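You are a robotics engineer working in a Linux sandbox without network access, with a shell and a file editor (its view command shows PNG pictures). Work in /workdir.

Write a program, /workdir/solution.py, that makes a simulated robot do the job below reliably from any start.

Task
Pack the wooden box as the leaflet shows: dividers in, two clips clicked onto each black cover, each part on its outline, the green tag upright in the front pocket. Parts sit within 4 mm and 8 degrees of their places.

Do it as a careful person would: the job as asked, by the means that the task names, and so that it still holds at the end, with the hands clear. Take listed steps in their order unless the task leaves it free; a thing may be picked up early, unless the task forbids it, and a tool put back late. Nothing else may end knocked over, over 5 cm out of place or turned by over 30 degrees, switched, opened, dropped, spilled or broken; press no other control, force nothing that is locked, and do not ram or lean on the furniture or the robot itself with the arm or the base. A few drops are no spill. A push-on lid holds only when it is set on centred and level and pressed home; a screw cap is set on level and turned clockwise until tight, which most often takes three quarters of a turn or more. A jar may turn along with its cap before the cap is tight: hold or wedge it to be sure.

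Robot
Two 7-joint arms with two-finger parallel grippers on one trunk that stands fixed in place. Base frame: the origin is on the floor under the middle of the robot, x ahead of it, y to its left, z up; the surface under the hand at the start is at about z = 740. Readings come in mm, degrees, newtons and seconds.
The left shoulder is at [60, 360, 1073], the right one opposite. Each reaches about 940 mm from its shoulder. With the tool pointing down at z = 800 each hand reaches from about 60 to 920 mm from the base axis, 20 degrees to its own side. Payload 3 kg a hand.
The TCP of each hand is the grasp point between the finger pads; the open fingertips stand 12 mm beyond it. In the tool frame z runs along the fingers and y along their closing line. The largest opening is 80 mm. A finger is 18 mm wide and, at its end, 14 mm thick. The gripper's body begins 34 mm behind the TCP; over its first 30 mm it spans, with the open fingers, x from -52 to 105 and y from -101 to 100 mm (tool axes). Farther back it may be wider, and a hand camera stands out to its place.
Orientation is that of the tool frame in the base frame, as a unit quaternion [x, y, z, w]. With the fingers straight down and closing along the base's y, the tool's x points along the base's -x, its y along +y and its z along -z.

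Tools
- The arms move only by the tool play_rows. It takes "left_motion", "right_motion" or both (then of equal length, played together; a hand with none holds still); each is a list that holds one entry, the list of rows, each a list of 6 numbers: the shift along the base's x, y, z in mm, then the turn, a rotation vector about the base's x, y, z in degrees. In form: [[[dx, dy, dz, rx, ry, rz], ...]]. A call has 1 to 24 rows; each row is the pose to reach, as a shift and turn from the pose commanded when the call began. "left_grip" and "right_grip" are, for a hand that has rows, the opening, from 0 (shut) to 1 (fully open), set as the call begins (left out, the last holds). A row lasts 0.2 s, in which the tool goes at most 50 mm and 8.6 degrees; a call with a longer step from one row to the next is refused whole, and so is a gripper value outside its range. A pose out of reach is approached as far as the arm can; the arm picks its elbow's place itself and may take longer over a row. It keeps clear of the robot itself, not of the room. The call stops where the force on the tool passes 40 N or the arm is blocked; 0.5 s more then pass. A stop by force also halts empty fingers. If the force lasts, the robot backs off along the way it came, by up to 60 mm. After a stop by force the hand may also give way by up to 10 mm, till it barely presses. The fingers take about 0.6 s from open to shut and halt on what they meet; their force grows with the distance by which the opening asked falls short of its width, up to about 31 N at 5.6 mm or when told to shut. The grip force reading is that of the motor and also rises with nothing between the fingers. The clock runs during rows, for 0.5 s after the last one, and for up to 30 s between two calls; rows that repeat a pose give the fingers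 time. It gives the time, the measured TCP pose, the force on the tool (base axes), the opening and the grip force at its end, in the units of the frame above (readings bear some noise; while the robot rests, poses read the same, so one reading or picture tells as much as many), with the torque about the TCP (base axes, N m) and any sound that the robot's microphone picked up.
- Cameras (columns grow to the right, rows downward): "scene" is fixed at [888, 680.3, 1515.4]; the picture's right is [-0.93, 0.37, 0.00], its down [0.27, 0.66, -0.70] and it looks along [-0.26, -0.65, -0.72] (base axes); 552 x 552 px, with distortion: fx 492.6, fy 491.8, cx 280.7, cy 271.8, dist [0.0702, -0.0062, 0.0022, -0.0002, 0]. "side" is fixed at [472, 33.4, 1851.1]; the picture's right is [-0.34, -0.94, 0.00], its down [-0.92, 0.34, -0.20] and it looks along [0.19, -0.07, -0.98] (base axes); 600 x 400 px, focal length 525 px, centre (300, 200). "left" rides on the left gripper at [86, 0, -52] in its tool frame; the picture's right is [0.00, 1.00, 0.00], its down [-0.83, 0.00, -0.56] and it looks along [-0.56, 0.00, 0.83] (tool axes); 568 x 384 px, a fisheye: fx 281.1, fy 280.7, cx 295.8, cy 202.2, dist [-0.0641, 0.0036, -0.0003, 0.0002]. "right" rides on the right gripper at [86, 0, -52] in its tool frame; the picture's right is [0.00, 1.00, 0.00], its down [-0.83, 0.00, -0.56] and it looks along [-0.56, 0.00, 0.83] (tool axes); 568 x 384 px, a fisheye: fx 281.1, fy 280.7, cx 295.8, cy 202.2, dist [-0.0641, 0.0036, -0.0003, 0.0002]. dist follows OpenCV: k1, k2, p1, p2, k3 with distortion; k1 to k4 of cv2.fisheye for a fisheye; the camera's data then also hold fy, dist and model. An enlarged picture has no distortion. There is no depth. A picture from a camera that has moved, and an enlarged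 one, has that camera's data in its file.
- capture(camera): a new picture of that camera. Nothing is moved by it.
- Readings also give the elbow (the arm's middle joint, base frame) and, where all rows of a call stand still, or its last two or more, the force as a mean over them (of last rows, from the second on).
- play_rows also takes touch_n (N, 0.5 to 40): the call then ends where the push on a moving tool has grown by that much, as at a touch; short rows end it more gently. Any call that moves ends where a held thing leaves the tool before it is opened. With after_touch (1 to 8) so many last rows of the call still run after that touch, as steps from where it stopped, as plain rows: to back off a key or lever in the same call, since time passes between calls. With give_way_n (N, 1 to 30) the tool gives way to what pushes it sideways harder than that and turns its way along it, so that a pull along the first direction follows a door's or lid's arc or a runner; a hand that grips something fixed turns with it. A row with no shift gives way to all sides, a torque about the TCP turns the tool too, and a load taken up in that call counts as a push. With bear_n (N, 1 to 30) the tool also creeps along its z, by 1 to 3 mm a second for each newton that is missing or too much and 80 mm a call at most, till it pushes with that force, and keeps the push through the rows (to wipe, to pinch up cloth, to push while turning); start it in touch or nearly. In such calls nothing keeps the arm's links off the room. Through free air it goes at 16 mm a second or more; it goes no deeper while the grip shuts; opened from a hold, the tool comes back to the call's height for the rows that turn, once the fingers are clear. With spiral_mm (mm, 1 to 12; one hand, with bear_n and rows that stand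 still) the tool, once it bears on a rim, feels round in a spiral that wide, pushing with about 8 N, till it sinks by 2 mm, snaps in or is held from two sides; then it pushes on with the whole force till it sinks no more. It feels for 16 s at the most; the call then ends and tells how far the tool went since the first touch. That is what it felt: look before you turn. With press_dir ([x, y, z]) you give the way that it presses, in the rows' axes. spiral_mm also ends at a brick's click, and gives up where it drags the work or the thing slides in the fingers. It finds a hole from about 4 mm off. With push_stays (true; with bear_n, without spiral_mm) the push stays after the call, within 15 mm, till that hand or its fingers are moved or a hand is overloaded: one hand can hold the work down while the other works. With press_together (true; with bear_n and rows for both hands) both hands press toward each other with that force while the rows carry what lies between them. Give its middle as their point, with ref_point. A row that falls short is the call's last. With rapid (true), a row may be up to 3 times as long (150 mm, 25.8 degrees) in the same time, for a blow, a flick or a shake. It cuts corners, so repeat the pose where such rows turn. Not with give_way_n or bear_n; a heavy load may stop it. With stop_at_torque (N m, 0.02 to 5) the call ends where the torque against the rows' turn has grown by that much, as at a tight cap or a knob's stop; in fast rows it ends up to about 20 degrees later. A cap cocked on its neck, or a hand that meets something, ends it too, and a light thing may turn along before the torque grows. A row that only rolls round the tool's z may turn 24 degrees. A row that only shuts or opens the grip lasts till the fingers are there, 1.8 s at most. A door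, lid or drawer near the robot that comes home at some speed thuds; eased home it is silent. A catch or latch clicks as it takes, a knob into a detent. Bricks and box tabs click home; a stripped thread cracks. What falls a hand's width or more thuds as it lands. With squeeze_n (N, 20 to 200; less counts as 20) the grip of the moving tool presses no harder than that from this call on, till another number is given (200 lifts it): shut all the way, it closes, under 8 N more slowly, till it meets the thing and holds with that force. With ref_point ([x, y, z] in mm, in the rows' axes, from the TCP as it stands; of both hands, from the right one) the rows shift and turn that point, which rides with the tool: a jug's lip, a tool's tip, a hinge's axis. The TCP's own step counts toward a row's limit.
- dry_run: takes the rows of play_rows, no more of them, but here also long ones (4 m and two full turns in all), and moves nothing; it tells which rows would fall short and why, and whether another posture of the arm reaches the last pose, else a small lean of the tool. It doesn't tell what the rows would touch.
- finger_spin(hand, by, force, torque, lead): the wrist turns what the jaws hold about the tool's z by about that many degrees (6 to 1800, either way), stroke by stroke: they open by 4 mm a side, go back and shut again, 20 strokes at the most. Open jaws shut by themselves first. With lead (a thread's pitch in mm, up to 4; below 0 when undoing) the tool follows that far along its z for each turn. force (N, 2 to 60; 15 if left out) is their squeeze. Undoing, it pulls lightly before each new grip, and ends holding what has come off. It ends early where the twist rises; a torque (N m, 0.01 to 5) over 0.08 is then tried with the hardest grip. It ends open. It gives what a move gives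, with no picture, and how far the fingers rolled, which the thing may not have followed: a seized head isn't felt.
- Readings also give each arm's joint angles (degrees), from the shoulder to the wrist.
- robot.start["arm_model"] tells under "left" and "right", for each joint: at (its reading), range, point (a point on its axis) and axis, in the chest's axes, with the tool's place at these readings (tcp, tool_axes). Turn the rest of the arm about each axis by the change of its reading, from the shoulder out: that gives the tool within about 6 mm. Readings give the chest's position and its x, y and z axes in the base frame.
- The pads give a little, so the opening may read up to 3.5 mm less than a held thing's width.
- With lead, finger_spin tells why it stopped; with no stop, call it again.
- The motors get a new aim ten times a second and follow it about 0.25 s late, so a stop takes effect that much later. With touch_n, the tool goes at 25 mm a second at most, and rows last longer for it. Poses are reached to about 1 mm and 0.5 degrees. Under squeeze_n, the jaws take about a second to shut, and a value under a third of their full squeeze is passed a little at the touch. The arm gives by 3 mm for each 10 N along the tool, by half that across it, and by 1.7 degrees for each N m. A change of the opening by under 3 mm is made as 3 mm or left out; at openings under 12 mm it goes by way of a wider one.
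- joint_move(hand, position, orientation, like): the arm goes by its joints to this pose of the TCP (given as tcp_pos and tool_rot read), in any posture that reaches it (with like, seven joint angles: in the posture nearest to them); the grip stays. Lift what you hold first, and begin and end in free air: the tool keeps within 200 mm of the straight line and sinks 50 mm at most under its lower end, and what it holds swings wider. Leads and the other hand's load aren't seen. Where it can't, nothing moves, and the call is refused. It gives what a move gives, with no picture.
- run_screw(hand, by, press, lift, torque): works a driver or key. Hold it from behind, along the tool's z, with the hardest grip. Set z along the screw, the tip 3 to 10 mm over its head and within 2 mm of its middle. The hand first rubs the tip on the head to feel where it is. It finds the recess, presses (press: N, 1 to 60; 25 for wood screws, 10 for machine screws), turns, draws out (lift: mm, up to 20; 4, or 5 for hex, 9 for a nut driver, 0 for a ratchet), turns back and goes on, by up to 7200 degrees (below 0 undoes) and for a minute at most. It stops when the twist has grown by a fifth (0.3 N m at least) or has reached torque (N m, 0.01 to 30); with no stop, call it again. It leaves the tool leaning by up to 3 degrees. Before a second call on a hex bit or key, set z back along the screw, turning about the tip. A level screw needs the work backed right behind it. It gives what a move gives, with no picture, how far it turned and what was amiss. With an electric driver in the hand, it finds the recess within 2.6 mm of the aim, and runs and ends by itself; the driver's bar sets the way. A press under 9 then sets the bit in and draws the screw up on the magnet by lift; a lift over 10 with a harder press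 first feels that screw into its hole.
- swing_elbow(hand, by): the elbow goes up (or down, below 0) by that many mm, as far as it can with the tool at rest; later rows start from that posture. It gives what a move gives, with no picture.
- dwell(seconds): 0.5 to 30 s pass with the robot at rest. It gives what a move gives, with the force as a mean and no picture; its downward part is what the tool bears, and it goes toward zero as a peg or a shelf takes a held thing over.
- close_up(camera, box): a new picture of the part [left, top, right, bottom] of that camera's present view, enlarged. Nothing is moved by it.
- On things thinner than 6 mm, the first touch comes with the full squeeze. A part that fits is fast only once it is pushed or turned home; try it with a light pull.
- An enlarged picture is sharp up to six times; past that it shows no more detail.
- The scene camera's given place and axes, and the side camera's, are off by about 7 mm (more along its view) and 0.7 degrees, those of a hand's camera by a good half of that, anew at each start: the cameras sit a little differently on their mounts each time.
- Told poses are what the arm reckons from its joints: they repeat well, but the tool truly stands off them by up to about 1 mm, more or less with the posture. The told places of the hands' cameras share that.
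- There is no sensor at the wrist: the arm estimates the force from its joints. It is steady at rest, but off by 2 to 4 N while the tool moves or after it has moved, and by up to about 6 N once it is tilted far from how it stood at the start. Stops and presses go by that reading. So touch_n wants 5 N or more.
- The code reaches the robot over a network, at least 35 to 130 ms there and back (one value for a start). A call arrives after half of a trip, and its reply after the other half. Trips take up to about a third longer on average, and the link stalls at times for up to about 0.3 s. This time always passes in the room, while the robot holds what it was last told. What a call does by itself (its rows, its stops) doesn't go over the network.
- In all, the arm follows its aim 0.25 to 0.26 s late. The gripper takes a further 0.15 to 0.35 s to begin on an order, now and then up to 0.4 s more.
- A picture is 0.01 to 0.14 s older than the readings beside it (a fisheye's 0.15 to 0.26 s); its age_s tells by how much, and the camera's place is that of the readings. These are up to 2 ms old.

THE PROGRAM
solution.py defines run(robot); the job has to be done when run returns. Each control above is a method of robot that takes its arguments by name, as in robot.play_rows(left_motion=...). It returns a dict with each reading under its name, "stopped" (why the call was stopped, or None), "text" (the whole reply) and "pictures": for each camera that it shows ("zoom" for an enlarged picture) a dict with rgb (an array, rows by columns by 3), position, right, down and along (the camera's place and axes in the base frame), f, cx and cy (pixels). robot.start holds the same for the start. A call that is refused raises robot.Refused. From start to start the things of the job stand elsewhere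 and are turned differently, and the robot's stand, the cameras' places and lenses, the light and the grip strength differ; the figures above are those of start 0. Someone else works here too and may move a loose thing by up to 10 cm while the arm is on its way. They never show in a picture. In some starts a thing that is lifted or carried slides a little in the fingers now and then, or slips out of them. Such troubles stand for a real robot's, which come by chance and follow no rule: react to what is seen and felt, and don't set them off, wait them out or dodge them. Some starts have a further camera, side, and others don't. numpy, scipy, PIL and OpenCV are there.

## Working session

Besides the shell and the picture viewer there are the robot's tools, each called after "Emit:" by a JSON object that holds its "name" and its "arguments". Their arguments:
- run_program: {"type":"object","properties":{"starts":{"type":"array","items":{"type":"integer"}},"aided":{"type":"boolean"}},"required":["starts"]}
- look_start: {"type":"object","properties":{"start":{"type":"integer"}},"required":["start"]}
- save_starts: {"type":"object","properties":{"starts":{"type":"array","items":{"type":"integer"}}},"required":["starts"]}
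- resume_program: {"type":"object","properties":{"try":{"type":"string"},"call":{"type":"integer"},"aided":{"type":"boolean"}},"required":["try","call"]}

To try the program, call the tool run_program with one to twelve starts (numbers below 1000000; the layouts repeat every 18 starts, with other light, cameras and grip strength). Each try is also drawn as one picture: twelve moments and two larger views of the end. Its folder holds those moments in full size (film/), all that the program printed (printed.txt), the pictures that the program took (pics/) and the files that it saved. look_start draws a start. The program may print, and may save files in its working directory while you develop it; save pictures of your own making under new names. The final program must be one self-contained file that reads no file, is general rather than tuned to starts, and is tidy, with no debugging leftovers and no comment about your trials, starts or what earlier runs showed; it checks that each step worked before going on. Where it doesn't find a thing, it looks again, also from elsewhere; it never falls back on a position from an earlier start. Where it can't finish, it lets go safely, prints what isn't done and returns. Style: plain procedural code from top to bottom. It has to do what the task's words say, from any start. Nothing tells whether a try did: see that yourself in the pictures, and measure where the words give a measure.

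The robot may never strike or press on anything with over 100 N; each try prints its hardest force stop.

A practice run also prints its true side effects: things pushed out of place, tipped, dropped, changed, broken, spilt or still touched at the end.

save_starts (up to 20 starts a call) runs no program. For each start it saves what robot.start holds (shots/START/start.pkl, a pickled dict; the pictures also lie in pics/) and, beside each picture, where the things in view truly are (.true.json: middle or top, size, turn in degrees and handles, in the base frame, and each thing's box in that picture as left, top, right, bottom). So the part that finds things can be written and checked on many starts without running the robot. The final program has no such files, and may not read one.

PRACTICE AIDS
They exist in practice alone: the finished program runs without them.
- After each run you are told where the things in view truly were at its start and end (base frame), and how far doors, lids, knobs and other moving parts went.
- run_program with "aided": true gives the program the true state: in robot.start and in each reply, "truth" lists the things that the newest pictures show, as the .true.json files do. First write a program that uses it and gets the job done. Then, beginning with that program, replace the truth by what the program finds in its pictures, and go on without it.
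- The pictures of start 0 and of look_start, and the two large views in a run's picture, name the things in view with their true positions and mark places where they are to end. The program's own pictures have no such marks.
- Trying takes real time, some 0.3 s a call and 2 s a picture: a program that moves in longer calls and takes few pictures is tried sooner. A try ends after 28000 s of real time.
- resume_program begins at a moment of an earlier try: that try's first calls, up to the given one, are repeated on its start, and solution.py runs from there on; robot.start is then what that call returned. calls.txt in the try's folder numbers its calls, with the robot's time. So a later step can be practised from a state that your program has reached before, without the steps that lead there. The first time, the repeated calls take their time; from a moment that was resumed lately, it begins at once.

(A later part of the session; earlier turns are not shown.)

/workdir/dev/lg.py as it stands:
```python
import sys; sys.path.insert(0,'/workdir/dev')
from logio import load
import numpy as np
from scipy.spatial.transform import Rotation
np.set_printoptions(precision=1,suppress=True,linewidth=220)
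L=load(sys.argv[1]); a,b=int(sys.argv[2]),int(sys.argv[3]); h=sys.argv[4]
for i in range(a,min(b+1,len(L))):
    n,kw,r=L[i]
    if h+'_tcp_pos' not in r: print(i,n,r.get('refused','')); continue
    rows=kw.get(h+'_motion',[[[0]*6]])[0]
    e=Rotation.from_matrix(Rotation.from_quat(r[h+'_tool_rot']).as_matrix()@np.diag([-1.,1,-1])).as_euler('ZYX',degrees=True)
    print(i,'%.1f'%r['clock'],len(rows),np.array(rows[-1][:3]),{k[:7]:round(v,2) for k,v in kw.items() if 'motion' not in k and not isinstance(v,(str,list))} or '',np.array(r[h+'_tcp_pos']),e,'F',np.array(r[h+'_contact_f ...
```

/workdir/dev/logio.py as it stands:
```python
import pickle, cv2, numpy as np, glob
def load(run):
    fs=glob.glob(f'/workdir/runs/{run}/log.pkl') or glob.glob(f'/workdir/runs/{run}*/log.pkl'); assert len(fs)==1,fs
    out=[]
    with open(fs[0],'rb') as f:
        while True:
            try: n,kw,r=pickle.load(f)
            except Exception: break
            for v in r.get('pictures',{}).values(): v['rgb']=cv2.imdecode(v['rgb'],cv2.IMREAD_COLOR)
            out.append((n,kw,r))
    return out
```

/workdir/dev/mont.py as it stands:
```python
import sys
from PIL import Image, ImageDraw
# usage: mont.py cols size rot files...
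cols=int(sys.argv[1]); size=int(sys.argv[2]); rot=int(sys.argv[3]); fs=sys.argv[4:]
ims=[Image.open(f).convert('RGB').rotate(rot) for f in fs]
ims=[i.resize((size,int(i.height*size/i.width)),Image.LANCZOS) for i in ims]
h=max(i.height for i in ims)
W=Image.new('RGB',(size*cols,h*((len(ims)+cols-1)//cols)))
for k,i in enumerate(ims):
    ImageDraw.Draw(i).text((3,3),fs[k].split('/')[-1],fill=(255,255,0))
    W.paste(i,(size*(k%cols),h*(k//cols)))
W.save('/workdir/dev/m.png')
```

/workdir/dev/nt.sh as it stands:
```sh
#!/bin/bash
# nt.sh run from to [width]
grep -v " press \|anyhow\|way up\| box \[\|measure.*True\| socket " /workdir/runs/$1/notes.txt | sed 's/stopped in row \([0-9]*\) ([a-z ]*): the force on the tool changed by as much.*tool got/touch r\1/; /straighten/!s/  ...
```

Emit:
{"name": "run_program", "arguments": {"starts": [0,3,4,7,10,15], "aided": true}}

```text
start 0: the program ran to its end; ended at 1574 s after 720 calls; force stops 0; side effects: none; picture: runs/021_start0/film.png
truly, at the start (base frame, mm): wooden set box middle [710.0, -9.0, 769.0], turned -93.0 degrees; long divider middle [695.0, 230.0, 769.0], turned 0.0 degrees; short divider middle [695.0, 320.0, 769.0], turned 0.0 degrees; short divider middle [695.0, 275.0, 769.0], turned 0.0 degrees; black trim cover middle [482.0, -122.0, 747.0], turned -90.0 degrees; grey pull cup middle [470.0, -296.0, 755.0], turned -59.0 degrees; silver switch bezel middle [611.0, -426.0, 748.0], turned -13.0 degrees; black trim cover middle [715.0, -237.0, 747.0], turned -71.0 degrees; grey pull cup middle [871.0, -305.0, 755.0], turned 40.0 degrees; silver switch bezel middle [737.0, -361.0, 748.0], turned 96.0 degrees; green lot tag middle [785.0, 405.0, 778.0], turned -90.0 degrees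; white cover clip middle [473.0, 286.0, 752.0], turned -77.0 degrees; white cover clip middle [645.0, 444.0, 752.0], turned -63.0 degrees; white cover clip middle [665.0, 386.0, 752.0], turned -92.0 degrees; white cover clip middle [727.0, 401.0, 752.0], turned 171.0 degrees
truly, at the end (base frame, mm): wooden set box middle [710.0, -9.0, 769.0], turned -93.0 degrees; long divider middle [715.0, -9.0, 773.0], turned 87.0 degrees; short divider middle [718.0, 38.0, 773.0], turned -3.0 degrees; short divider middle [713.0, -57.0, 773.0], turned 177.0 degrees; black trim cover middle [664.0, 88.0, 757.0], turned -93.0 degrees; grey pull cup middle [470.0, -296.0, 755.0], turned -59.0 degrees; silver switch bezel middle [611.0, -426.0, 748.0], turned -13.0 degrees; black trim cover middle [773.0, 83.0, 757.0], turned 88.0 degrees; grey pull cup middle [871.0, -305.0, 755.0], turned 40.0 degrees; silver switch bezel middle [737.0, -361.0, 748.0], turned 96.0 degrees; green lot tag middle [785.0, 405.0, 778.0], turned -90.0 degrees; white cover clip middle [640.0, 89.0, 771.0], turned -103.0 degrees; white cover clip middle [770.0, 51.0, 758.0], turned 50.0 degrees; white cover clip middle [688.0, 87.0, 771.0], turned -35.0 degrees; white cover clip middle [749.0, 84.0, 771.0], turned -48.0 degrees; blue stock tote middle [670.0, 600.0, 777.0], turned -90.0 degrees
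Stopped: no way was found to bring a clip
Not packed: clip, cup, cup, bezel, bezel, tag

start 3: the program ran to its end; ended at 2194 s after 1097 calls; force stops 0; side effects: none; picture: runs/021_start3/film.png
truly, at the start (base frame, mm): wooden set box middle [734.0, -43.0, 769.0], turned 87.0 degrees; long divider middle [745.0, 180.0, 769.0], turned 0.0 degrees; short divider middle [745.0, 270.0, 769.0], turned 0.0 degrees; short divider middle [745.0, 225.0, 769.0], turned 0.0 degrees; black trim cover middle [581.0, -285.0, 747.0], turned -60.0 degrees; grey pull cup middle [932.0, -339.0, 755.0], turned 0.0 degrees; silver switch bezel middle [556.0, -480.0, 748.0], turned 48.0 degrees; black trim cover middle [712.0, -265.0, 747.0], turned -89.0 degrees; grey pull cup middle [722.0, -359.0, 755.0], turned -103.0 degrees; silver switch bezel middle [791.0, -447.0, 748.0], turned -90.0 degrees; green lot tag middle [835.0, 355.0, 778.0], turned -90.0 degrees; white cover clip middle [700.0, 398.0, 752.0], turned -107.0 degrees; white cover clip middle [549.0, 363.0, 752.0], turned -78.0 degrees; white cover clip middle [659.0, 363.0, 752.0], turned -94.0 degrees; white cover clip middle [745.0, 333.0, 752.0], turned -108.0 degrees
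truly, at the end (base frame, mm): wooden set box middle [734.0, -43.0, 769.0], turned 87.0 degrees; long divider middle [730.0, -43.0, 773.0], turned 87.0 degrees; short divider middle [727.0, -91.0, 773.0], turned -3.0 degrees; short divider middle [732.0, 5.0, 773.0], turned -3.0 degrees; black trim cover middle [777.0, -142.0, 757.0], turned -93.0 degrees; grey pull cup middle [675.0, -39.0, 765.0], turned -93.0 degrees; silver switch bezel middle [790.0, 50.0, 758.0], turned 86.0 degrees; black trim cover middle [669.0, -136.0, 757.0], turned -93.0 degrees; grey pull cup middle [785.0, -45.0, 765.0], turned -93.0 degrees; silver switch bezel middle [679.0, 54.0, 758.0], turned -93.0 degrees; green lot tag middle [857.0, 35.0, 792.0], turned -93.0 degrees; white cover clip middle [753.0, -141.0, 771.0], turned 143.0 degrees; white cover clip middle [645.0, -134.0, 771.0], turned 112.0 degrees; white cover clip middle [801.0, -143.0, 771.0], turned -63.0 degrees; white cover clip middle [693.0, -137.0, 771.0], turned 25.0 degrees; blue stock tote middle [720.0, 550.0, 777.0], turned -90.0 degrees
The box is packed.

start 4: the program ran to its end; ended at 5147 s after 2292 calls; force stops 8, the hardest at 50 N; side effects: none; picture: runs/021_start4/film.png
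truly, at the start (base frame, mm): wooden set box middle [636.0, 103.0, 769.0], turned -13.0 degrees; long divider middle [695.0, 330.0, 769.0], turned 0.0 degrees; short divider middle [695.0, 420.0, 769.0], turned 0.0 degrees; short divider middle [695.0, 375.0, 769.0], turned 0.0 degrees; black trim cover middle [567.0, -125.0, 747.0], turned -83.0 degrees; grey pull cup middle [473.0, -277.0, 755.0], turned 63.0 degrees; silver switch bezel middle [640.0, -251.0, 748.0], turned 25.0 degrees; black trim cover middle [737.0, -115.0, 747.0], turned -80.0 degrees; grey pull cup middle [415.0, -124.0, 755.0], turned -38.0 degrees; silver switch bezel middle [865.0, -220.0, 748.0], turned 157.0 degrees; green lot tag middle [785.0, 505.0, 778.0], turned -90.0 degrees; white cover clip middle [532.0, 383.0, 752.0], turned 15.0 degrees; white cover clip middle [548.0, 432.0, 752.0], turned -79.0 degrees; white cover clip middle [625.0, 552.0, 752.0], turned 164.0 degrees; white cover clip middle [718.0, 508.0, 752.0], turned -25.0 degrees; blue stock tote middle [670.0, 700.0, 777.0], turned -90.0 degrees
truly, at the end (base frame, mm): wooden set box middle [637.0, 103.0, 769.0], turned -14.0 degrees; long divider middle [672.0, 332.0, 775.0], turned -179.0 degrees; short divider middle [685.0, 96.0, 773.0], turned 76.0 degrees; short divider middle [710.0, 375.0, 769.0], turned 0.0 degrees; black trim cover middle [411.0, 89.0, 747.0], turned 50.0 degrees; grey pull cup middle [473.0, -277.0, 755.0], turned 63.0 degrees; silver switch bezel middle [640.0, -251.0, 748.0], turned 25.0 degrees; black trim cover middle [380.0, 162.0, 747.0], turned 81.0 degrees; grey pull cup middle [415.0, -124.0, 755.0], turned -38.0 degrees; silver switch bezel middle [865.0, -220.0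, 748.0], turned 157.0 degrees; green lot tag middle [785.0, 505.0, 778.0], turned -90.0 degrees; white cover clip middle [430.0, 73.0, 761.0], turned -99.0 degrees; white cover clip middle [393.0, 104.0, 761.0], turned -126.0 degrees; white cover clip middle [403.0, 158.0, 761.0], turned 157.0 degrees; white cover clip middle [668.0, 350.0, 754.0], turned -159.0 degrees; blue stock tote middle [670.0, -500.0, 777.0], turned -90.0 degrees
Stopped: too many attempts have failed
Not packed: clip, cup, cup, bezel, bezel, tag

start 7: the program ran to its end; ended at 2703 s after 986 calls; force stops 0; side effects: none; picture: runs/021_start7/film.png
truly, at the start (base frame, mm): wooden set box middle [706.0, -24.0, 769.0], turned -94.0 degrees; long divider middle [695.0, 230.0, 769.0], turned 0.0 degrees; short divider middle [695.0, 320.0, 769.0], turned 0.0 degrees; short divider middle [695.0, 275.0, 769.0], turned 0.0 degrees; black trim cover middle [571.0, -250.0, 747.0], turned -89.0 degrees; grey pull cup middle [489.0, -86.0, 755.0], turned -173.0 degrees; silver switch bezel middle [552.0, -335.0, 748.0], turned -60.0 degrees; black trim cover middle [768.0, -235.0, 747.0], turned -88.0 degrees; grey pull cup middle [592.0, -440.0, 755.0], turned -70.0 degrees; silver switch bezel middle [689.0, -343.0, 748.0], turned -102.0 degrees; green lot tag middle [785.0, 405.0, 778.0], turned -90.0 degrees; white cover clip middle [437.0, 352.0, 752.0], turned -86.0 degrees; white cover clip middle [560.0, 426.0, 752.0], turned -176.0 degrees; white cover clip middle [550.0, 331.0, 752.0], turned -64.0 degrees; white cover clip middle [628.0, 427.0, 752.0], turned -84.0 degrees
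truly, at the end (base frame, mm): wooden set box middle [711.0, -133.0, 769.0], turned -94.0 degrees; long divider middle [716.0, -134.0, 773.0], turned -94.0 degrees; short divider middle [718.0, -86.0, 773.0], turned -4.0 degrees; short divider middle [713.0, -182.0, 773.0], turned -4.0 degrees; black trim cover middle [658.0, -197.0, 771.0], turned -90.0 degrees; grey pull cup middle [489.0, -86.0, 755.0], turned -173.0 degrees; silver switch bezel middle [544.0, -358.0, 748.0], turned -76.0 degrees; black trim cover middle [666.0, -34.0, 757.0], turned -94.0 degrees; grey pull cup middle [592.0, -440.0, 755.0], turned -70.0 degrees; silver switch bezel middle [688.0, -347.0, 748.0], turned -107.0 degrees; green lot tag middle [785.0, 405.0, 778.0], turned -90.0 degrees; white cover clip middle [437.0, 352.0, 752.0], turned -86.0 degrees; white cover clip middle [560.0, 426.0, 752.0], turned -176.0 degrees; white cover clip middle [550.0, 331.0, 752.0], turned -64.0 degrees; white cover clip middle [628.0, 427.0, 752.0], turned -84.0 degrees; blue stock tote middle [670.0, 600.0, 777.0], turned -90.0 degrees
Stopped: no way was found to bring a cover
Not packed: cover, clip, clip, clip, clip, cup, cup, bezel, bezel, tag

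start 10: the program ran to its end; ended at 2184 s after 1034 calls; force stops 0; side effects: none; picture: runs/021_start10/film.png
truly, at the start (base frame, mm): wooden set box middle [718.0, -38.0, 769.0], turned -89.0 degrees; long divider middle [695.0, 180.0, 769.0], turned 0.0 degrees; short divider middle [695.0, 270.0, 769.0], turned 0.0 degrees; short divider middle [695.0, 225.0, 769.0], turned 0.0 degrees; black trim cover middle [466.0, -237.0, 747.0], turned -122.0 degrees; grey pull cup middle [886.0, -344.0, 755.0], turned 131.0 degrees; silver switch bezel middle [506.0, -511.0, 748.0], turned -112.0 degrees; black trim cover middle [709.0, -327.0, 747.0], turned -102.0 degrees; grey pull cup middle [726.0, -410.0, 755.0], turned -92.0 degrees; silver switch bezel middle [455.0, -358.0, 748.0], turned 116.0 degrees; green lot tag middle [785.0, 355.0, 778.0], turned -90.0 degrees; white cover clip middle [588.0, 390.0, 752.0], turned -69.0 degrees; white cover clip middle [627.0, 335.0, 752.0], turned -117.0 degrees; white cover clip middle [550.0, 303.0, 752.0], turned 139.0 degrees; white cover clip middle [844.0, 244.0, 752.0], turned -64.0 degrees
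truly, at the end (base frame, mm): wooden set box middle [720.0, -38.0, 769.0], turned -89.0 degrees; long divider middle [726.0, -38.0, 773.0], turned -89.0 degrees; short divider middle [727.0, -86.0, 773.0], turned 1.0 degrees; short divider middle [725.0, 10.0, 773.0], turned 1.0 degrees; black trim cover middle [667.0, 57.0, 757.0], turned -90.0 degrees; grey pull cup middle [780.0, -36.0, 765.0], turned 91.0 degrees; silver switch bezel middle [783.0, -132.0, 758.0], turned -88.0 degrees; black trim cover middle [779.0, 58.0, 757.0], turned 91.0 degrees; grey pull cup middle [670.0, -39.0, 765.0], turned -89.0 degrees; silver switch bezel middle [673.0, -134.0, 758.0], turned 91.0 degrees; green lot tag middle [604.0, -124.0, 792.0], turned 90.0 degrees; white cover clip middle [691.0, 57.0, 771.0], turned -10.0 degrees; white cover clip middle [755.0, 58.0, 771.0], turned -130.0 degrees; white cover clip middle [643.0, 57.0, 771.0], turned 108.0 degrees; white cover clip middle [803.0, 58.0, 771.0], turned -63.0 degrees; blue stock tote middle [670.0, 550.0, 777.0], turned -90.0 degrees
The box is packed.

start 15: the program ran to its end; ended at 2242 s after 1085 calls; force stops 0; side effects: none; picture: runs/021_start15/film.png
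truly, at the start (base frame, mm): wooden set box middle [653.0, -61.0, 769.0], turned 6.0 degrees; long divider middle [695.0, 130.0, 769.0], turned 0.0 degrees; short divider middle [695.0, 220.0, 769.0], turned 0.0 degrees; short divider middle [695.0, 175.0, 769.0], turned 0.0 degrees; black trim cover middle [593.0, -312.0, 747.0], turned -88.0 degrees; grey pull cup middle [475.0, -333.0, 755.0], turned -70.0 degrees; silver switch bezel middle [612.0, -469.0, 748.0], turned 177.0 degrees; black trim cover middle [800.0, -284.0, 747.0], turned -101.0 degrees; grey pull cup middle [868.0, -385.0, 755.0], turned 126.0 degrees; silver switch bezel middle [720.0, -475.0, 748.0], turned -94.0 degrees; green lot tag middle [785.0, 305.0, 778.0], turned -90.0 degrees; white cover clip middle [535.0, 237.0, 752.0], turned -126.0 degrees; white cover clip middle [690.0, 331.0, 752.0], turned -80.0 degrees; white cover clip middle [608.0, 324.0, 752.0], turned -67.0 degrees; white cover clip middle [699.0, 291.0, 752.0], turned -86.0 degrees; blue stock tote middle [670.0, 500.0, 777.0], turned -90.0 degrees
truly, at the end (base frame, mm): wooden set box middle [653.0, -61.0, 769.0], turned 6.0 degrees; long divider middle [652.0, -57.0, 773.0], turned -174.0 degrees; short divider middle [605.0, -62.0, 773.0], turned -84.0 degrees; short divider middle [700.0, -51.0, 773.0], turned -84.0 degrees; black trim cover middle [562.0, -122.0, 757.0], turned 6.0 degrees; grey pull cup middle [647.0, -2.0, 765.0], turned 6.0 degrees; silver switch bezel middle [756.0, -103.0, 758.0], turned -174.0 degrees; black trim cover middle [550.0, -12.0, 757.0], turned 6.0 degrees; grey pull cup middle [658.0, -112.0, 765.0], turned -174.0 degrees; silver switch bezel middle [743.0, 8.0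, 758.0], turned -174.0 degrees; green lot tag middle [749.0, -170.0, 792.0], turned -174.0 degrees; white cover clip middle [565.0, -146.0, 771.0], turned 103.0 degrees; white cover clip middle [548.0, 12.0, 771.0], turned 73.0 degrees; white cover clip middle [560.0, -98.0, 771.0], turned -50.0 degrees; white cover clip middle [552.0, -36.0, 771.0], turned -146.0 degrees; blue stock tote middle [670.0, 500.0, 777.0], turned -90.0 degrees
The box is packed.
```

```bash
cd /workdir; cat > dev/nj.sh <<'E'
#!/bin/bash
# only the recovery story of a run: nj.sh run from to
/workdir/dev/nt.sh $1 ${2:-0} ${3:-99999} ${4:-135} | grep -v "calibrated\| things \|FOUND\|straighten\|LOST" | awk '
/ put / {if ($5<2.8&&$5>-1.5&&$7==0) next}
/ take / {if ($5<2.5 && $6>1) next}
/ felt / {if ($3<1.5&&$3>-1.5&&NF==4) next}
/ pressed / {if ($0~/snap/) next}
/ in hand / {s=$0; gsub(/[][]/,"",s); split(s,a," "); if (a[5]^2+a[7]^2<6 && a[11]>0.35) next}
/ CHECK / {s=$0; gsub(/[][]/,"",s); split(s,a," "); if (a[4]^2+a[5]^2<6 && a[6]^2<4) next}
/ handover / {if ($9>2) next}
/ == job / {s=$0; gsub(/[][]/,"",s); split(s,a," "); printf "%s %s %s g%s p%s r%s (%d,%d)->(%d,%d) %s c%d\n",a[1],a[4],toupper(substr(a[5],1,1)),a[6],a[7],a[8],a[9],a[10],a[11],a[12],(a[13]=="True"?"box":a[14]=="True"?"over":"aside"),a[15]; next}
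{print}'
E
chmod +x dev/nj.sh; for s in 0 3; do echo "=== $s"; dev/nj.sh 021_start$s; done
```

```text
=== 0
#45 things
#45 long L g0 p0 r0 (695,229)->(715,-9) box c7
#55 INJECT long 7 18
#74 long R g2 p0 r0 (704,122)->(695,229) over c91
#114 long L g0 p0 r0 (695,229)->(715,-9) box c7
#140 short L g0 p0 r0 (694,319)->(717,38) box c7
#166 short L g0 p0 r0 (693,274)->(713,-57) box c5
#176 INJECT short 12 14
#182 felt 4.70 1.80
#200 short R g7 p0 r0 (716,-39)->(695,229) over c68
#238 short L g0 p0 r0 (695,229)->(712,-57) box c5
#264 cover R g0 p0 r0 (482,-121)->(663,89) box c9
#292 cover R g0 p0 r9 (713,-238)->(480,-129) aside c67
#311 cover L g0 p0 r0 (480,-129)->(773,83) box c15
#340 clip L g0 p0 r0 (472,285)->(639,90) box c11
#384 clip L g0 p0 r0 (665,384)->(687,88) box c12
#393 INJECT clip 1 16
#412 clip L g0 p0 r0 (665,385)->(688,89) box c12
#467 CHECK cover [-2.9 -2.9 0.0] 0.51
#467 CHECK cover [-2.9 -2.9 0.0] 0.51
#467 cover L g0 p0 r0 (661,90)->(664,87) box c17
#488 clip L g0 p0 r0 (644,443)->(750,83) box c16
#497 INJECT clip 19 21
#516 clip L g0 p0 r0 (727,401)->(749,82) box c22
#566 CHECK clip [36.8 -16.6 2.1] 70.09
#593 things
#654 things
#676 CHECK clip [36.1 -15.6 2.1] 71.53
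#707 things
#718 CHECK clip [36.0 -15.9 2.1] 71.49
=== 3
#44 stop left None [725.9 -40.6 919.8] for [727.4 -41.6 920.0]
#45 things
#45 long L g0 p0 r0 (743,179)->(729,-43) box c9
#55 INJECT long 8 18
#74 long L g3 p0 r0 (745,117)->(543,36) aside c136
#112 long R g2 p0 r0 (544,37)->(744,179) over c76
#152 long L g0 p0 r0 (744,179)->(729,-43) box c10
#178 short L g0 p0 r0 (745,269)->(726,-91) box c9
#204 short L g0 p0 r0 (745,224)->(732,4) box c5
#230 cover R g0 p0 r0 (580,-284)->(778,-142) box c9
#257 cover R g0 p0 r9 (711,-265)->(669,-135) box c26
#282 cover R g0 p0 r9 (711,-263)->(669,-135) box c26
#308 cover R g0 p0 r9 (711,-263)->(669,-134) box c26
#318 INJECT cover 1 10
#336 cover R g0 p0 r9 (712,-265)->(668,-135) box c26
#363 clip L g0 p0 r0 (548,361)->(560,276) aside c53
#373 INJECT clip 3 5
#392 clip L g0 p0 r0 (658,361)->(560,196) aside c53
#414 clip R g0 p0 r0 (560,196)->(802,-144) box c15
#469 clip L g0 p0 r0 (745,332)->(560,196) aside c55
#480 INJECT clip 12 21
#511 clip L g0 p0 r0 (700,397)->(520,196) aside c58
#533 clip R g0 p0 r0 (520,196)->(754,-142) box c12
#587 clip L g1 p0 r0 (606,239)->(560,196) over c64
#626 clip R g0 p0 r0 (560,196)->(691,-137) box c12
#672 clip L g1 p0 r0 (564,329)->(560,236) over c64
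#711 clip L g0 p0 r0 (560,236)->(643,-134) box c13
#768 CHECK cover [0.1 3.6 0.0] 0.77
#768 CHECK cover [0.1 3.6 0.0] 0.77
#768 cover R g0 p0 r0 (665,-135)->(669,-135) box c13
#792 cup R g0 p0 r0 (721,-359)->(784,-47) box c26
#801 INJECT cup 6 16
#819 cup R g0 p0 r0 (729,-324)->(784,-46) box c27
#845 cup R g3 p31 r0 (930,-340)->(680,-282) aside c138
#864 cup R g0 p0 r0 (680,-282)->(674,-39) box c20
#889 bezel R g0 p0 r0 (554,-480)->(560,-283) aside c59
#908 bezel L g0 p8 r5 (560,-283)->(790,48) box c38
#936 bezel R g0 p0 r0 (789,-447)->(679,56) box c10
#948 INJECT bezel 16 21
#987 bezel L g0 p0 r0 (701,-48)->(679,55) box c22
#1000 in hand bezel [-0.1 -0.6 -0.1 -0.3 0.0 -0.3] 0.27 0.65 2.47
#1015 tag L g0 p24 r0 (833,355)->(854,33) box c34
#1025 INJECT tag 7 14
#1044 tag L g0 p24 r0 (844,192)->(856,34) box c35
```

```bash
cd /workdir; for s in 7 10 15; do echo "=== $s"; dev/nj.sh 021_start$s | grep -v " g0 p0 r. .* box c[12]\?.$"; done; grep -c truth runs/021_start*/notes.txt
```

```text
=== 7
#45 things
#85 measure short [-17.0 4.5 -0.2] 0.36 1.00 False
#113 INJECT short 6 12
#145 measure short [-0.0 13.5 0.1] 0.08 1.00 False
#150 take short left 0.10 0.00 1.10
#169 == drag short left [-92.3 15.0 -0.0] [703.6 154.3 804.8] [-17.7 53.1 0.0]
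#177 felt -7.18 50.86 1.30
#222 put short left 46.20 1.50 0
#259 short R g0 p8 r0 (703,147)->(712,-181) box c16
#265 measure short [10.0 5.9 -0.0] 0.27 1.00 False
#270 take short right -0.05 0.00 -0.10
#290 short R g11 p0 r0 (698,132)->(695,229) over c76
#304 INJECT short 2 24
#327 short R g11 p0 r0 (699,132)->(695,229) over c75
#367 short L g0 p16 r0 (695,229)->(711,-182) box c25
#393 == drag cover right [1.0 -0.0 0.0] [552.7 -251.6 766.0] [-12.0 0.8 0.0]
#401 felt -13.40 14.00 3.10
#441 == drag cover right [85.9 -0.0 0.0] [764.2 -321.0 766.0] [91.4 -45.3 -0.0]
#448 felt -0.20 14.00 0.50
#467 cover R g0 p8 r0 (856,-356)->(666,-34) box c28
#477 INJECT cover 1 15
#495 cover R g0 p8 r0 (857,-357)->(667,-34) box c28
#550 things
#550 cover R g0 p0 r13 (567,-296)->(776,-42) box c46
#559 INJECT cover 6 14
#626 things
#690 things
#754 things
#818 things
#882 things
#948 things
=== 10
#45 things
#81 INJECT short 2 12
#130 measure short [22.5 14.0 0.6] 0.11 1.00 False
#135 take short left -0.11 0.00 -1.00
#171 put short left 4.80 2.80 0
#191 INJECT cover 21 27
#223 in hand cover [0.1 -0.4 0.1 -0.0 -0.1 0.2] 0.22 0.63 2.46
#238 cover R g0 p0 r0 (709,-326)->(560,-277) aside c52
#258 cover L g0 p8 r0 (560,-277)->(778,59) box c32
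#271 in hand cover [0.1 0.9 0.1 -0.4 0.1 -0.1] 0.23 0.74 1.87
#343 INJECT clip 6 16
#371 INJECT clip 14 17
#390 CHECK clip [-31.8 7.1 -8.9] 87.57
#390 == drag clip left [-91.8 -0.0 0.0] [699.0 87.8 786.0] [-30.0 0.9 0.0]
#398 felt 0.30 34.00 -1.00
#417 CHECK clip [-32.3 -21.3 -7.8] 88.02
#417 clip L g0 p0 r0 (670,88)->(692,56) box c42
#420 measure clip [0.0 0.0 -0.0] 0.00 0.00 False
#461 CHECK clip [4.3 2.7 0.0] 0.00
#513 clip L g0 p8 r0 (843,243)->(801,60) box c41
#566 CHECK cover [-1.6 -3.2 -0.0] -0.15
#566 CHECK cover [-1.6 -3.2 -0.0] -0.15
#598 stop right stopped in row 5 (right hand): the held thing left the tool; the commanded pose is now the measured one [726.5 -410.1 8
#645 cup R g0 p16 r0 (885,-345)->(780,-37) box c42
#655 in hand cup [-3.7 0.2 0.0 -0.3 -4.6 0.1] 0.24 0.72 6.37
#679 stop right stopped in row 9 (right hand): the held thing left the tool; the commanded pose is now the measured one [528.8 -283.1 8
#714 put bezel right 6.93 6.90 0
#717 in hand bezel [0.1 -0.4 6.9 1.2 1.1 0.1] 0.34 0.61 8.19
#732 bezel R g0 p-8 r-5 (504,-511)->(782,-132) box c30
#741 INJECT bezel 6 20
#796 INJECT tag 9 30
#815 == drag tag left [-138.2 -0.0 0.0] [795.7 267.6 784.8] [-15.1 9.8 0.0]
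#823 felt -9.24 32.84 -0.10
#843 == drag tag left [4.2 -0.0 0.0] [801.1 276.8 781.4] [-13.0 12.5 0.0]
#850 felt -9.64 29.44 0.00
#869 == drag tag left [-139.5 -0.0 0.0] [791.4 279.2 787.0] [-13.0 12.5 0.0]
#877 felt -10.45 35.05 1.10
#897 tag L g2 p0 r0 (757,261)->(621,180) over c68
#911 stop left stopped in row 7 (left hand): the held thing left the tool; the commanded pose is now the measured one [519.9 109.8 940.
#932 tag L g2 p0 r0 (517,185)->(621,180) over c62
#962 in hand tag [-3.1 0.2 0.7 -0.1 -2.0 0.1] 0.58 0.80 3.37
#968 put tag right 13.21 -0.30 0
#972 put tag right 0.41 0.50 1.50
=== 15
#45 things
#173 cover R g0 p8 r0 (849,-246)->(551,-12) box c27
#209 INJECT clip 0 20
#254 pressed [-0.6 -0.4 -6.7] 9.60 
#279 pressed [-0.2 0.6 -3.3] 10.00 
#303 pressed [-0.2 -0.3 -6.0] 10.40 
#311 in hand clip [-1.0 -1.4 -0.6 0.0 0.0 -0.0] 0.16 0.28 2.10
#419 CHECK cover [-3.6 0.6 -0.0] -0.77
#419 CHECK cover [-3.6 0.6 -0.0] -0.77
#490 clip L g0 p-8 r0 (689,329)->(547,11) box c37
#499 INJECT clip 12 18
#542 == drag clip left [-90.8 -0.0 0.0] [621.2 78.2 771.2] [-56.0 45.3 0.0]
#550 felt 0.09 19.21 -0.40
#569 == drag clip left [-82.4 -0.0 0.0] [617.6 76.8 771.2] [-56.0 45.3 0.0]
#577 felt 1.99 19.21 -0.20
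#609 == drag clip left [-81.0 -0.0 0.0] [608.7 79.5 771.8] [-42.9 79.1 0.0]
#619 felt -0.66 19.76 -0.80
#651 clip L g15 p0 r0 (594,78)->(531,143) aside c150
#704 clip R g1 p0 r0 (530,141)->(520,143) over c73
#717 stop right stopped in row 15 (right hand): the held thing left the tool; the commanded pose is now the measured one [529.7 40.7 94
#760 clip L g1 p0 r0 (509,185)->(520,141) over c61
#860 INJECT cup 11 17
#878 cup R g0 p8 r0 (866,-385)->(657,-112) box c33
#904 cup R g1 p0 r0 (597,-225)->(646,-1) box c52
#954 CHECK bezel [-0.1 3.0 0.0] -0.56
#954 CHECK bezel [-0.1 3.0 0.0] -0.56
#975 CHECK bezel [2.4 -0.6 0.0] -0.40
#985 in hand bezel [0.1 -0.3 3.3 -0.6 1.1 -0.2] 0.29 0.75 5.83
#1000 tag L g0 p0 r0 (784,304)->(621,130) aside c47
#1012 INJECT tag 8 16
#1031 tag R g1 p24 r0 (706,221)->(749,-170) box c67
#1038 stop right None [662.0 181.4 862.0] for [704.6 219.1 851.8]
#1039 stop right None [663.6 183.3 860.6] for [704.6 219.1 831.8]
#1075 CHECK bezel [2.0 -1.5 -0.0] -0.32
runs/021_start0/notes.txt:7
runs/021_start10/notes.txt:14
runs/021_start15/notes.txt:10
runs/021_start3/notes.txt:10
runs/021_start4/notes.txt:32
runs/021_start7/notes.txt:17
```

```bash
cd /workdir; dev/nj.sh 021_start4 0 1250 | grep -v " g0 p0 r. .* box c[12]\?.$" | head -70
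```

```text
#46 things
#87 put short left 40.60 1.50 0
#94 put short left 4.50 3.60 0
#144 measure short [-26.7 -16.1 -0.2] 0.25 1.00 False
#149 take short left 0.10 0.00 1.70
#187 put short right 42.90 0.10 0
#194 stop right stopped in row 4 (right hand): the force on the tool passed its limit at 40 N (the readings are from after the stop); t
#217 put short right 41.90 0.10 0
#245 put short right 44.00 -1.00 0
#273 put short right 42.40 -2.10 0
#301 put short right 40.40 -0.90 0
#309 put short right 22.00 -0.40 0
#347 put short left 38.50 2.30 0
#355 put short left 28.80 1.80 0
#739 put short left 5.70 4.20 0
#799 in hand cover [-0.1 -0.5 -0.1 0.3 0.0 -0.0] 0.28 0.72 1.73
#808 in hand cover [-0.1 -0.5 -0.1 0.2 -0.0 -0.0] 0.25 0.73 1.66
#860 INJECT clip 10 17
#986 INJECT clip 27 33
#1005 == drag clip left [-12.2 -0.0 0.0] [630.9 176.7 781.2] [14.5 -10.6 0.0]
#1011 felt -0.31 29.21 2.80
#1040 == drag clip left [-12.4 -0.0 0.0] [632.9 178.8 782.3] [12.5 -20.5 0.0]
#1047 felt -1.39 30.29 3.50
#1066 == drag clip left [-14.6 -0.0 0.0] [637.6 169.9 781.2] [23.3 -5.7 -0.0]
#1075 felt 0.09 29.21 2.70
#1104 clip L g16 p0 r0 (638,157)->(590,-86) aside c177
#1154 INJECT clip 11 23
#1173 clip L g1 p0 r0 (589,-88)->(600,-92) over c74
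#1201 in hand clip [-0.2 -0.2 5.1 -0.0 0.0 0.0] 0.20 0.55 5.73
```

```bash
cd /workdir; sed -i 's/ box \\\[\\|/^#[0-9]* box \\[\\|/' dev/nt.sh; grep -v " press \|anyhow\|way up\| things \| stop .*changed" runs/021_start4/notes.txt | awk -F'[# ]' '$2>=30 && $2<=200' | cut -c1-135; cd runs/021_start4; ls o00[5-9]* o01[0-9]* | tr '\n' ' '
```

```text
#36 calibrated right [-3.9 0.9 6.7 0.2 -0.2 0.1] [637.7 107.0 750.0] 166.74
#46 calibrated left [-1.4 0.5 2.6 0.0 0.2 0.1] [637.4 107.5 750.0] 166.87
#46 == job long left 0 0 0 [693.8 330.4] [637.4 107.5] True False 6.47
#49 measure long [0.9 0.2 0.1] 0.94 1.00 True
#54 take long left 0.10 3.20 1.40
#57 box [-0.1 0.1 -0.0] 0.90 0.60
#64 put long left 1.00 1.00 0
#71 felt 0.20 2.70
#72 == job short left 0 0 0 [693.9 375.1] [590.6 118.5] True False 6.69
#75 measure short [0.8 0.4 0.1] 0.91 1.00 True
#80 take short left 0.30 3.20 1.50
#83 box [0.1 0.0 -0.0] 0.75 0.74
#87 put short left 40.60 1.50 0
#94 put short left 4.50 3.60 0
#104 box [0.0 -0.4 0.0] 0.65 0.66
#114 FOUND short 0.85 [694.8 420.5 769.0] 0.00
#114   truth True short [695.0 420.0 769.0] err [-0.2 0.5 0.0] tilt 0 0.00 box [-15.4 318.1 19.0]
#114 == job short left 0 0 0 [693.9 420.1] [590.7 118.1] True False 6.03
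#118 measure short [0.9 0.6 0.1] 0.79 1.00 True
#123 take short left -0.20 3.20 1.40
#126 box [0.1 0.2 0.1] 0.69 0.74
#133 put short left 0.60 2.60 0
#140 felt 0.20 2.50
#141 == job short left 0 0 0 [694.8 420.5] [684.3 96.5] True False 4.74
#144 measure short [-26.7 -16.1 -0.2] 0.25 1.00 False
#149 take short left 0.10 0.00 1.70
#158 box [0.3 -0.5 -0.1] 0.65 0.59
#168 FOUND short 0.94 [606.0 114.9 773.0] 0.00
#168   truth True short [591.0 118.0 773.0] err [15.0 -3.1 0.0] tilt 0 0.00 box [-32.9 0.6 23.0]
#168 == job short right 0 0 0 [606.0 114.9] [684.6 95.9] True False 8.16
#173 measure short [-2.2 0.4 -0.2] 0.53 0.71 True
#178 take short right 0.50 3.20 -0.30
#181 box [0.6 -0.6 -0.1] 0.50 0.71
#187 put short right 42.90 0.10 0
#194 stop right stopped in row 4 (right hand): the force on the tool passed its limit at 40 N (the readings are from after the stop); t
#197 put short right 0.20 1.50 0
#200 == job short right 0 0 0 [603.9 115.3] [685.2 95.2] True False 8.19
o0057_box.jpg o0075_measure.jpg o0083_box.jpg o0104_box.jpg o0114_FOUND.jpg o0118_measure.jpg o0126_box.jpg o0144_measure.jpg o0158_box.jpg o0168_FOUND.jpg o0173_measure.jpg o0181_box.jpg 
```

```bash
cd /workdir/runs/021_start4; python ../../dev/lg.py 021_start4 76 96 left | cut -c1-190; python ../../dev/mont.py 3 520 0 o0075_measure.jpg o0083_box.jpg o0104_box.jpg o0126_box.jpg o0168_FOUND.jpg o0181_box.jpg
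```

```text
76 160.2 2 [0. 0. 0.] {'left_gr': 0.38} [694.2 374.7 906.6] [-90.    0.1  -0.1] F [-0.7 -0.9  0.9] w 30.2  
77 164.8 20 [-29.2   0.3 -75.1]  [664.9 375.6 832. ] [-0.1  0.1 -0.1] F [ 0.5  1.  -0.3] w 30.2  
78 166.1 3 [  0.   0. -20.]  [664.9 375.8 812. ] [-0.1  0.1 -0.1] F [0.  0.4 1. ] w 30.2  
79 169.3 13 [ -0.1  -0.3 -22. ] {'touch_n': 8} [664.8 375.6 790.3] [ 0.3  0.1 -0.1] F [0.4 0.7 1.3] w 30.2  
80 170.7 2 [0. 0. 0.] {'left_gr': 0.0} [664.8 375.6 789.8] [ 0.3  0.1 -0.1] F [0.5 0.9 1.5] w 3.2  
81 172.5 6 [ 0.  0. 25.]  [664.8 375.2 815.1] [ 0.3  0.1 -0.1] F [ 1.6  0.4 -0.5] w 3.2  
82 177.2 20 [ -67.2 -227.4   42. ]  [597.9 147.5 857.1] [-102.9   -0.    -0.3] F [ 0.8 -0.6  0.1] w 3.2  
83 capture 
84 178.4 2 [ 0.1  0.  -9. ]  [597.8 147.6 848.1] [-103.4    0.2    0.1] F [ 0.3 -0.3  0.6] w 3.2  
85 179.4 2 [-0.3  0.1 -0.1]  [597.6 147.7 847.9] [-103.3    0.1    0.1] F [ 0.2 -0.1  0.8] w 3.2  
86 182.0 24 [ -0.1   0.  -46.2] {'touch_n': 8} [597.7 148.3 835. ] [-102.8    0.2   -0.1] F [-0.4  0.2  2.6] w 3.2  stopped in row 10 (left hand):
87 183.9 24 [ -0.3  -0.3 -22.9] {'touch_n': 8} [597.4 147.8 834.6] [-102.9    0.2   -0.1] F [-0.1  0.1  1.5] w 3.2  stopped in row 7 (left hand): 
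88 186.5 10 [ 0.1 -0.1 52.4]  [597.3 147.2 887.2] [-102.9   -0.2   -0.3] F [ 0.7 -0.2  0.4] w 3.2  
89 191.2 19 [ 67.2 227.7 -37. ]  [665.  374.8 849.7] [ 0.3 -0.6 -0.1] F [0.  0.5 0.7] w 3.2  
90 193.6 9 [  0.   0. -32.]  [665.1 375.1 817.6] [ 0.2 -0.6 -0.1] F [0.9 0.  1.4] w 3.2  
91 194.6 2 [-0.3  0.4  0.4]  [664.2 375.7 817.7] [ 0.3  0.2 -0.2] F [ 0.8 -0.2  1.3] w 3.2  
92 195.6 2 [ 0.6 -0.2  0.3]  [664.8 375.2 818.3] [-0.3 -0.1  0.2] F [ 0.2 -0.2  0.9] w 3.2  
93 196.6 2 [-0.   0.3 -0.3]  [664.8 375.3 818.4] [ 0.2 -0.1  0.2] F [ 0.1 -0.5  1. ] w 3.2  
94 200.1 14 [ -0.    0.2 -25.4] {'touch_n': 8} [665.8 376.  794.5] [ 0.2 -0.5 -0.2] F [-0.3 -1.1  3.6] w 3.0  
95 201.5 2 [0. 0. 0.] {'left_gr': 0.25} [664.5 375.8 792.3] [ 0.2  0.3 -0.3] F [-0.4 -1.3  1. ] w 20.0  
96 203.3 6 [ 0.  0. 22.]  [664.3 376.1 814.6] [ 0.2  0.3 -0.3] F [-0.2  0.1  1.2] w 20.0  
```

View /workdir/dev/m.png

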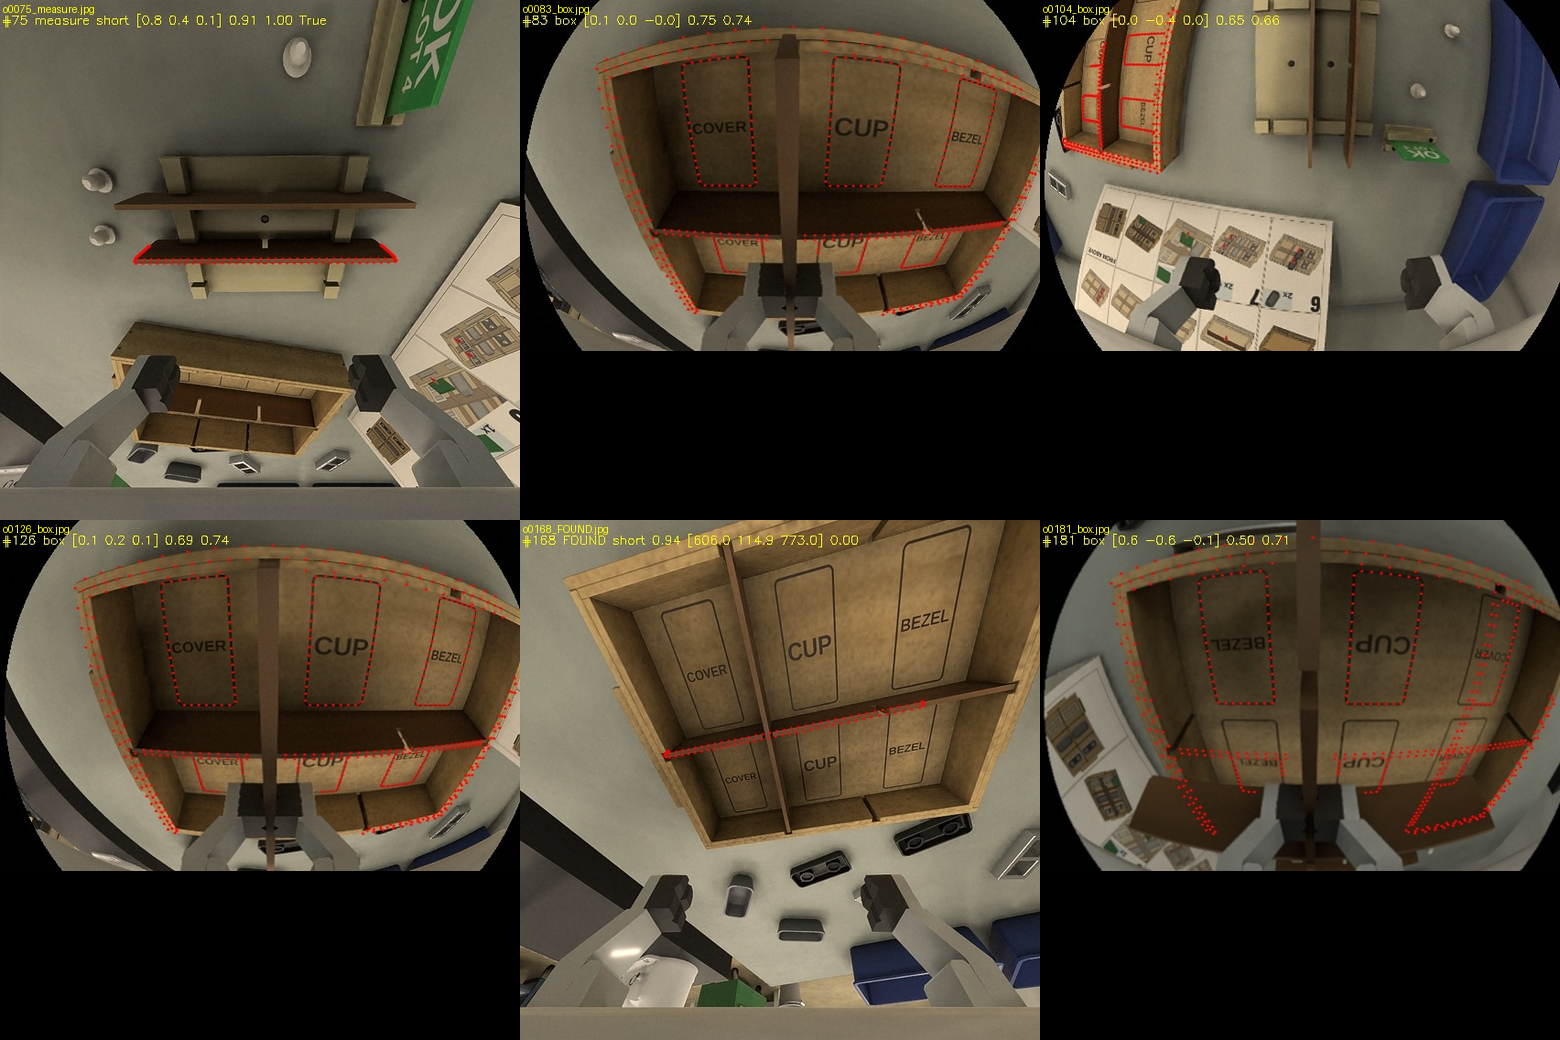

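```bash
cd /workdir; ls; wc -l src/*.py; ls runs | tail -20
```

```text
dev
old
pics
runs
shots
solution.py
src
start0
   86 src/00_head.py
  101 src/05_pose.py
  121 src/10_arm.py
  109 src/20_see.py
  199 src/30_fit.py
  213 src/40_find.py
  118 src/45_fallen.py
  287 src/50_plan.py
  647 src/60_do.py
   54 src/70_run.py
 1935 total
018_start13
018_start14
018_start2
018_start4
018_start5
018_start7
018_start9
019_start138
019_start139
019_start140
019_start141
019_start142
019_start143
020_start142
021_start0
021_start10
021_start15
021_start3
021_start4
021_start7
```

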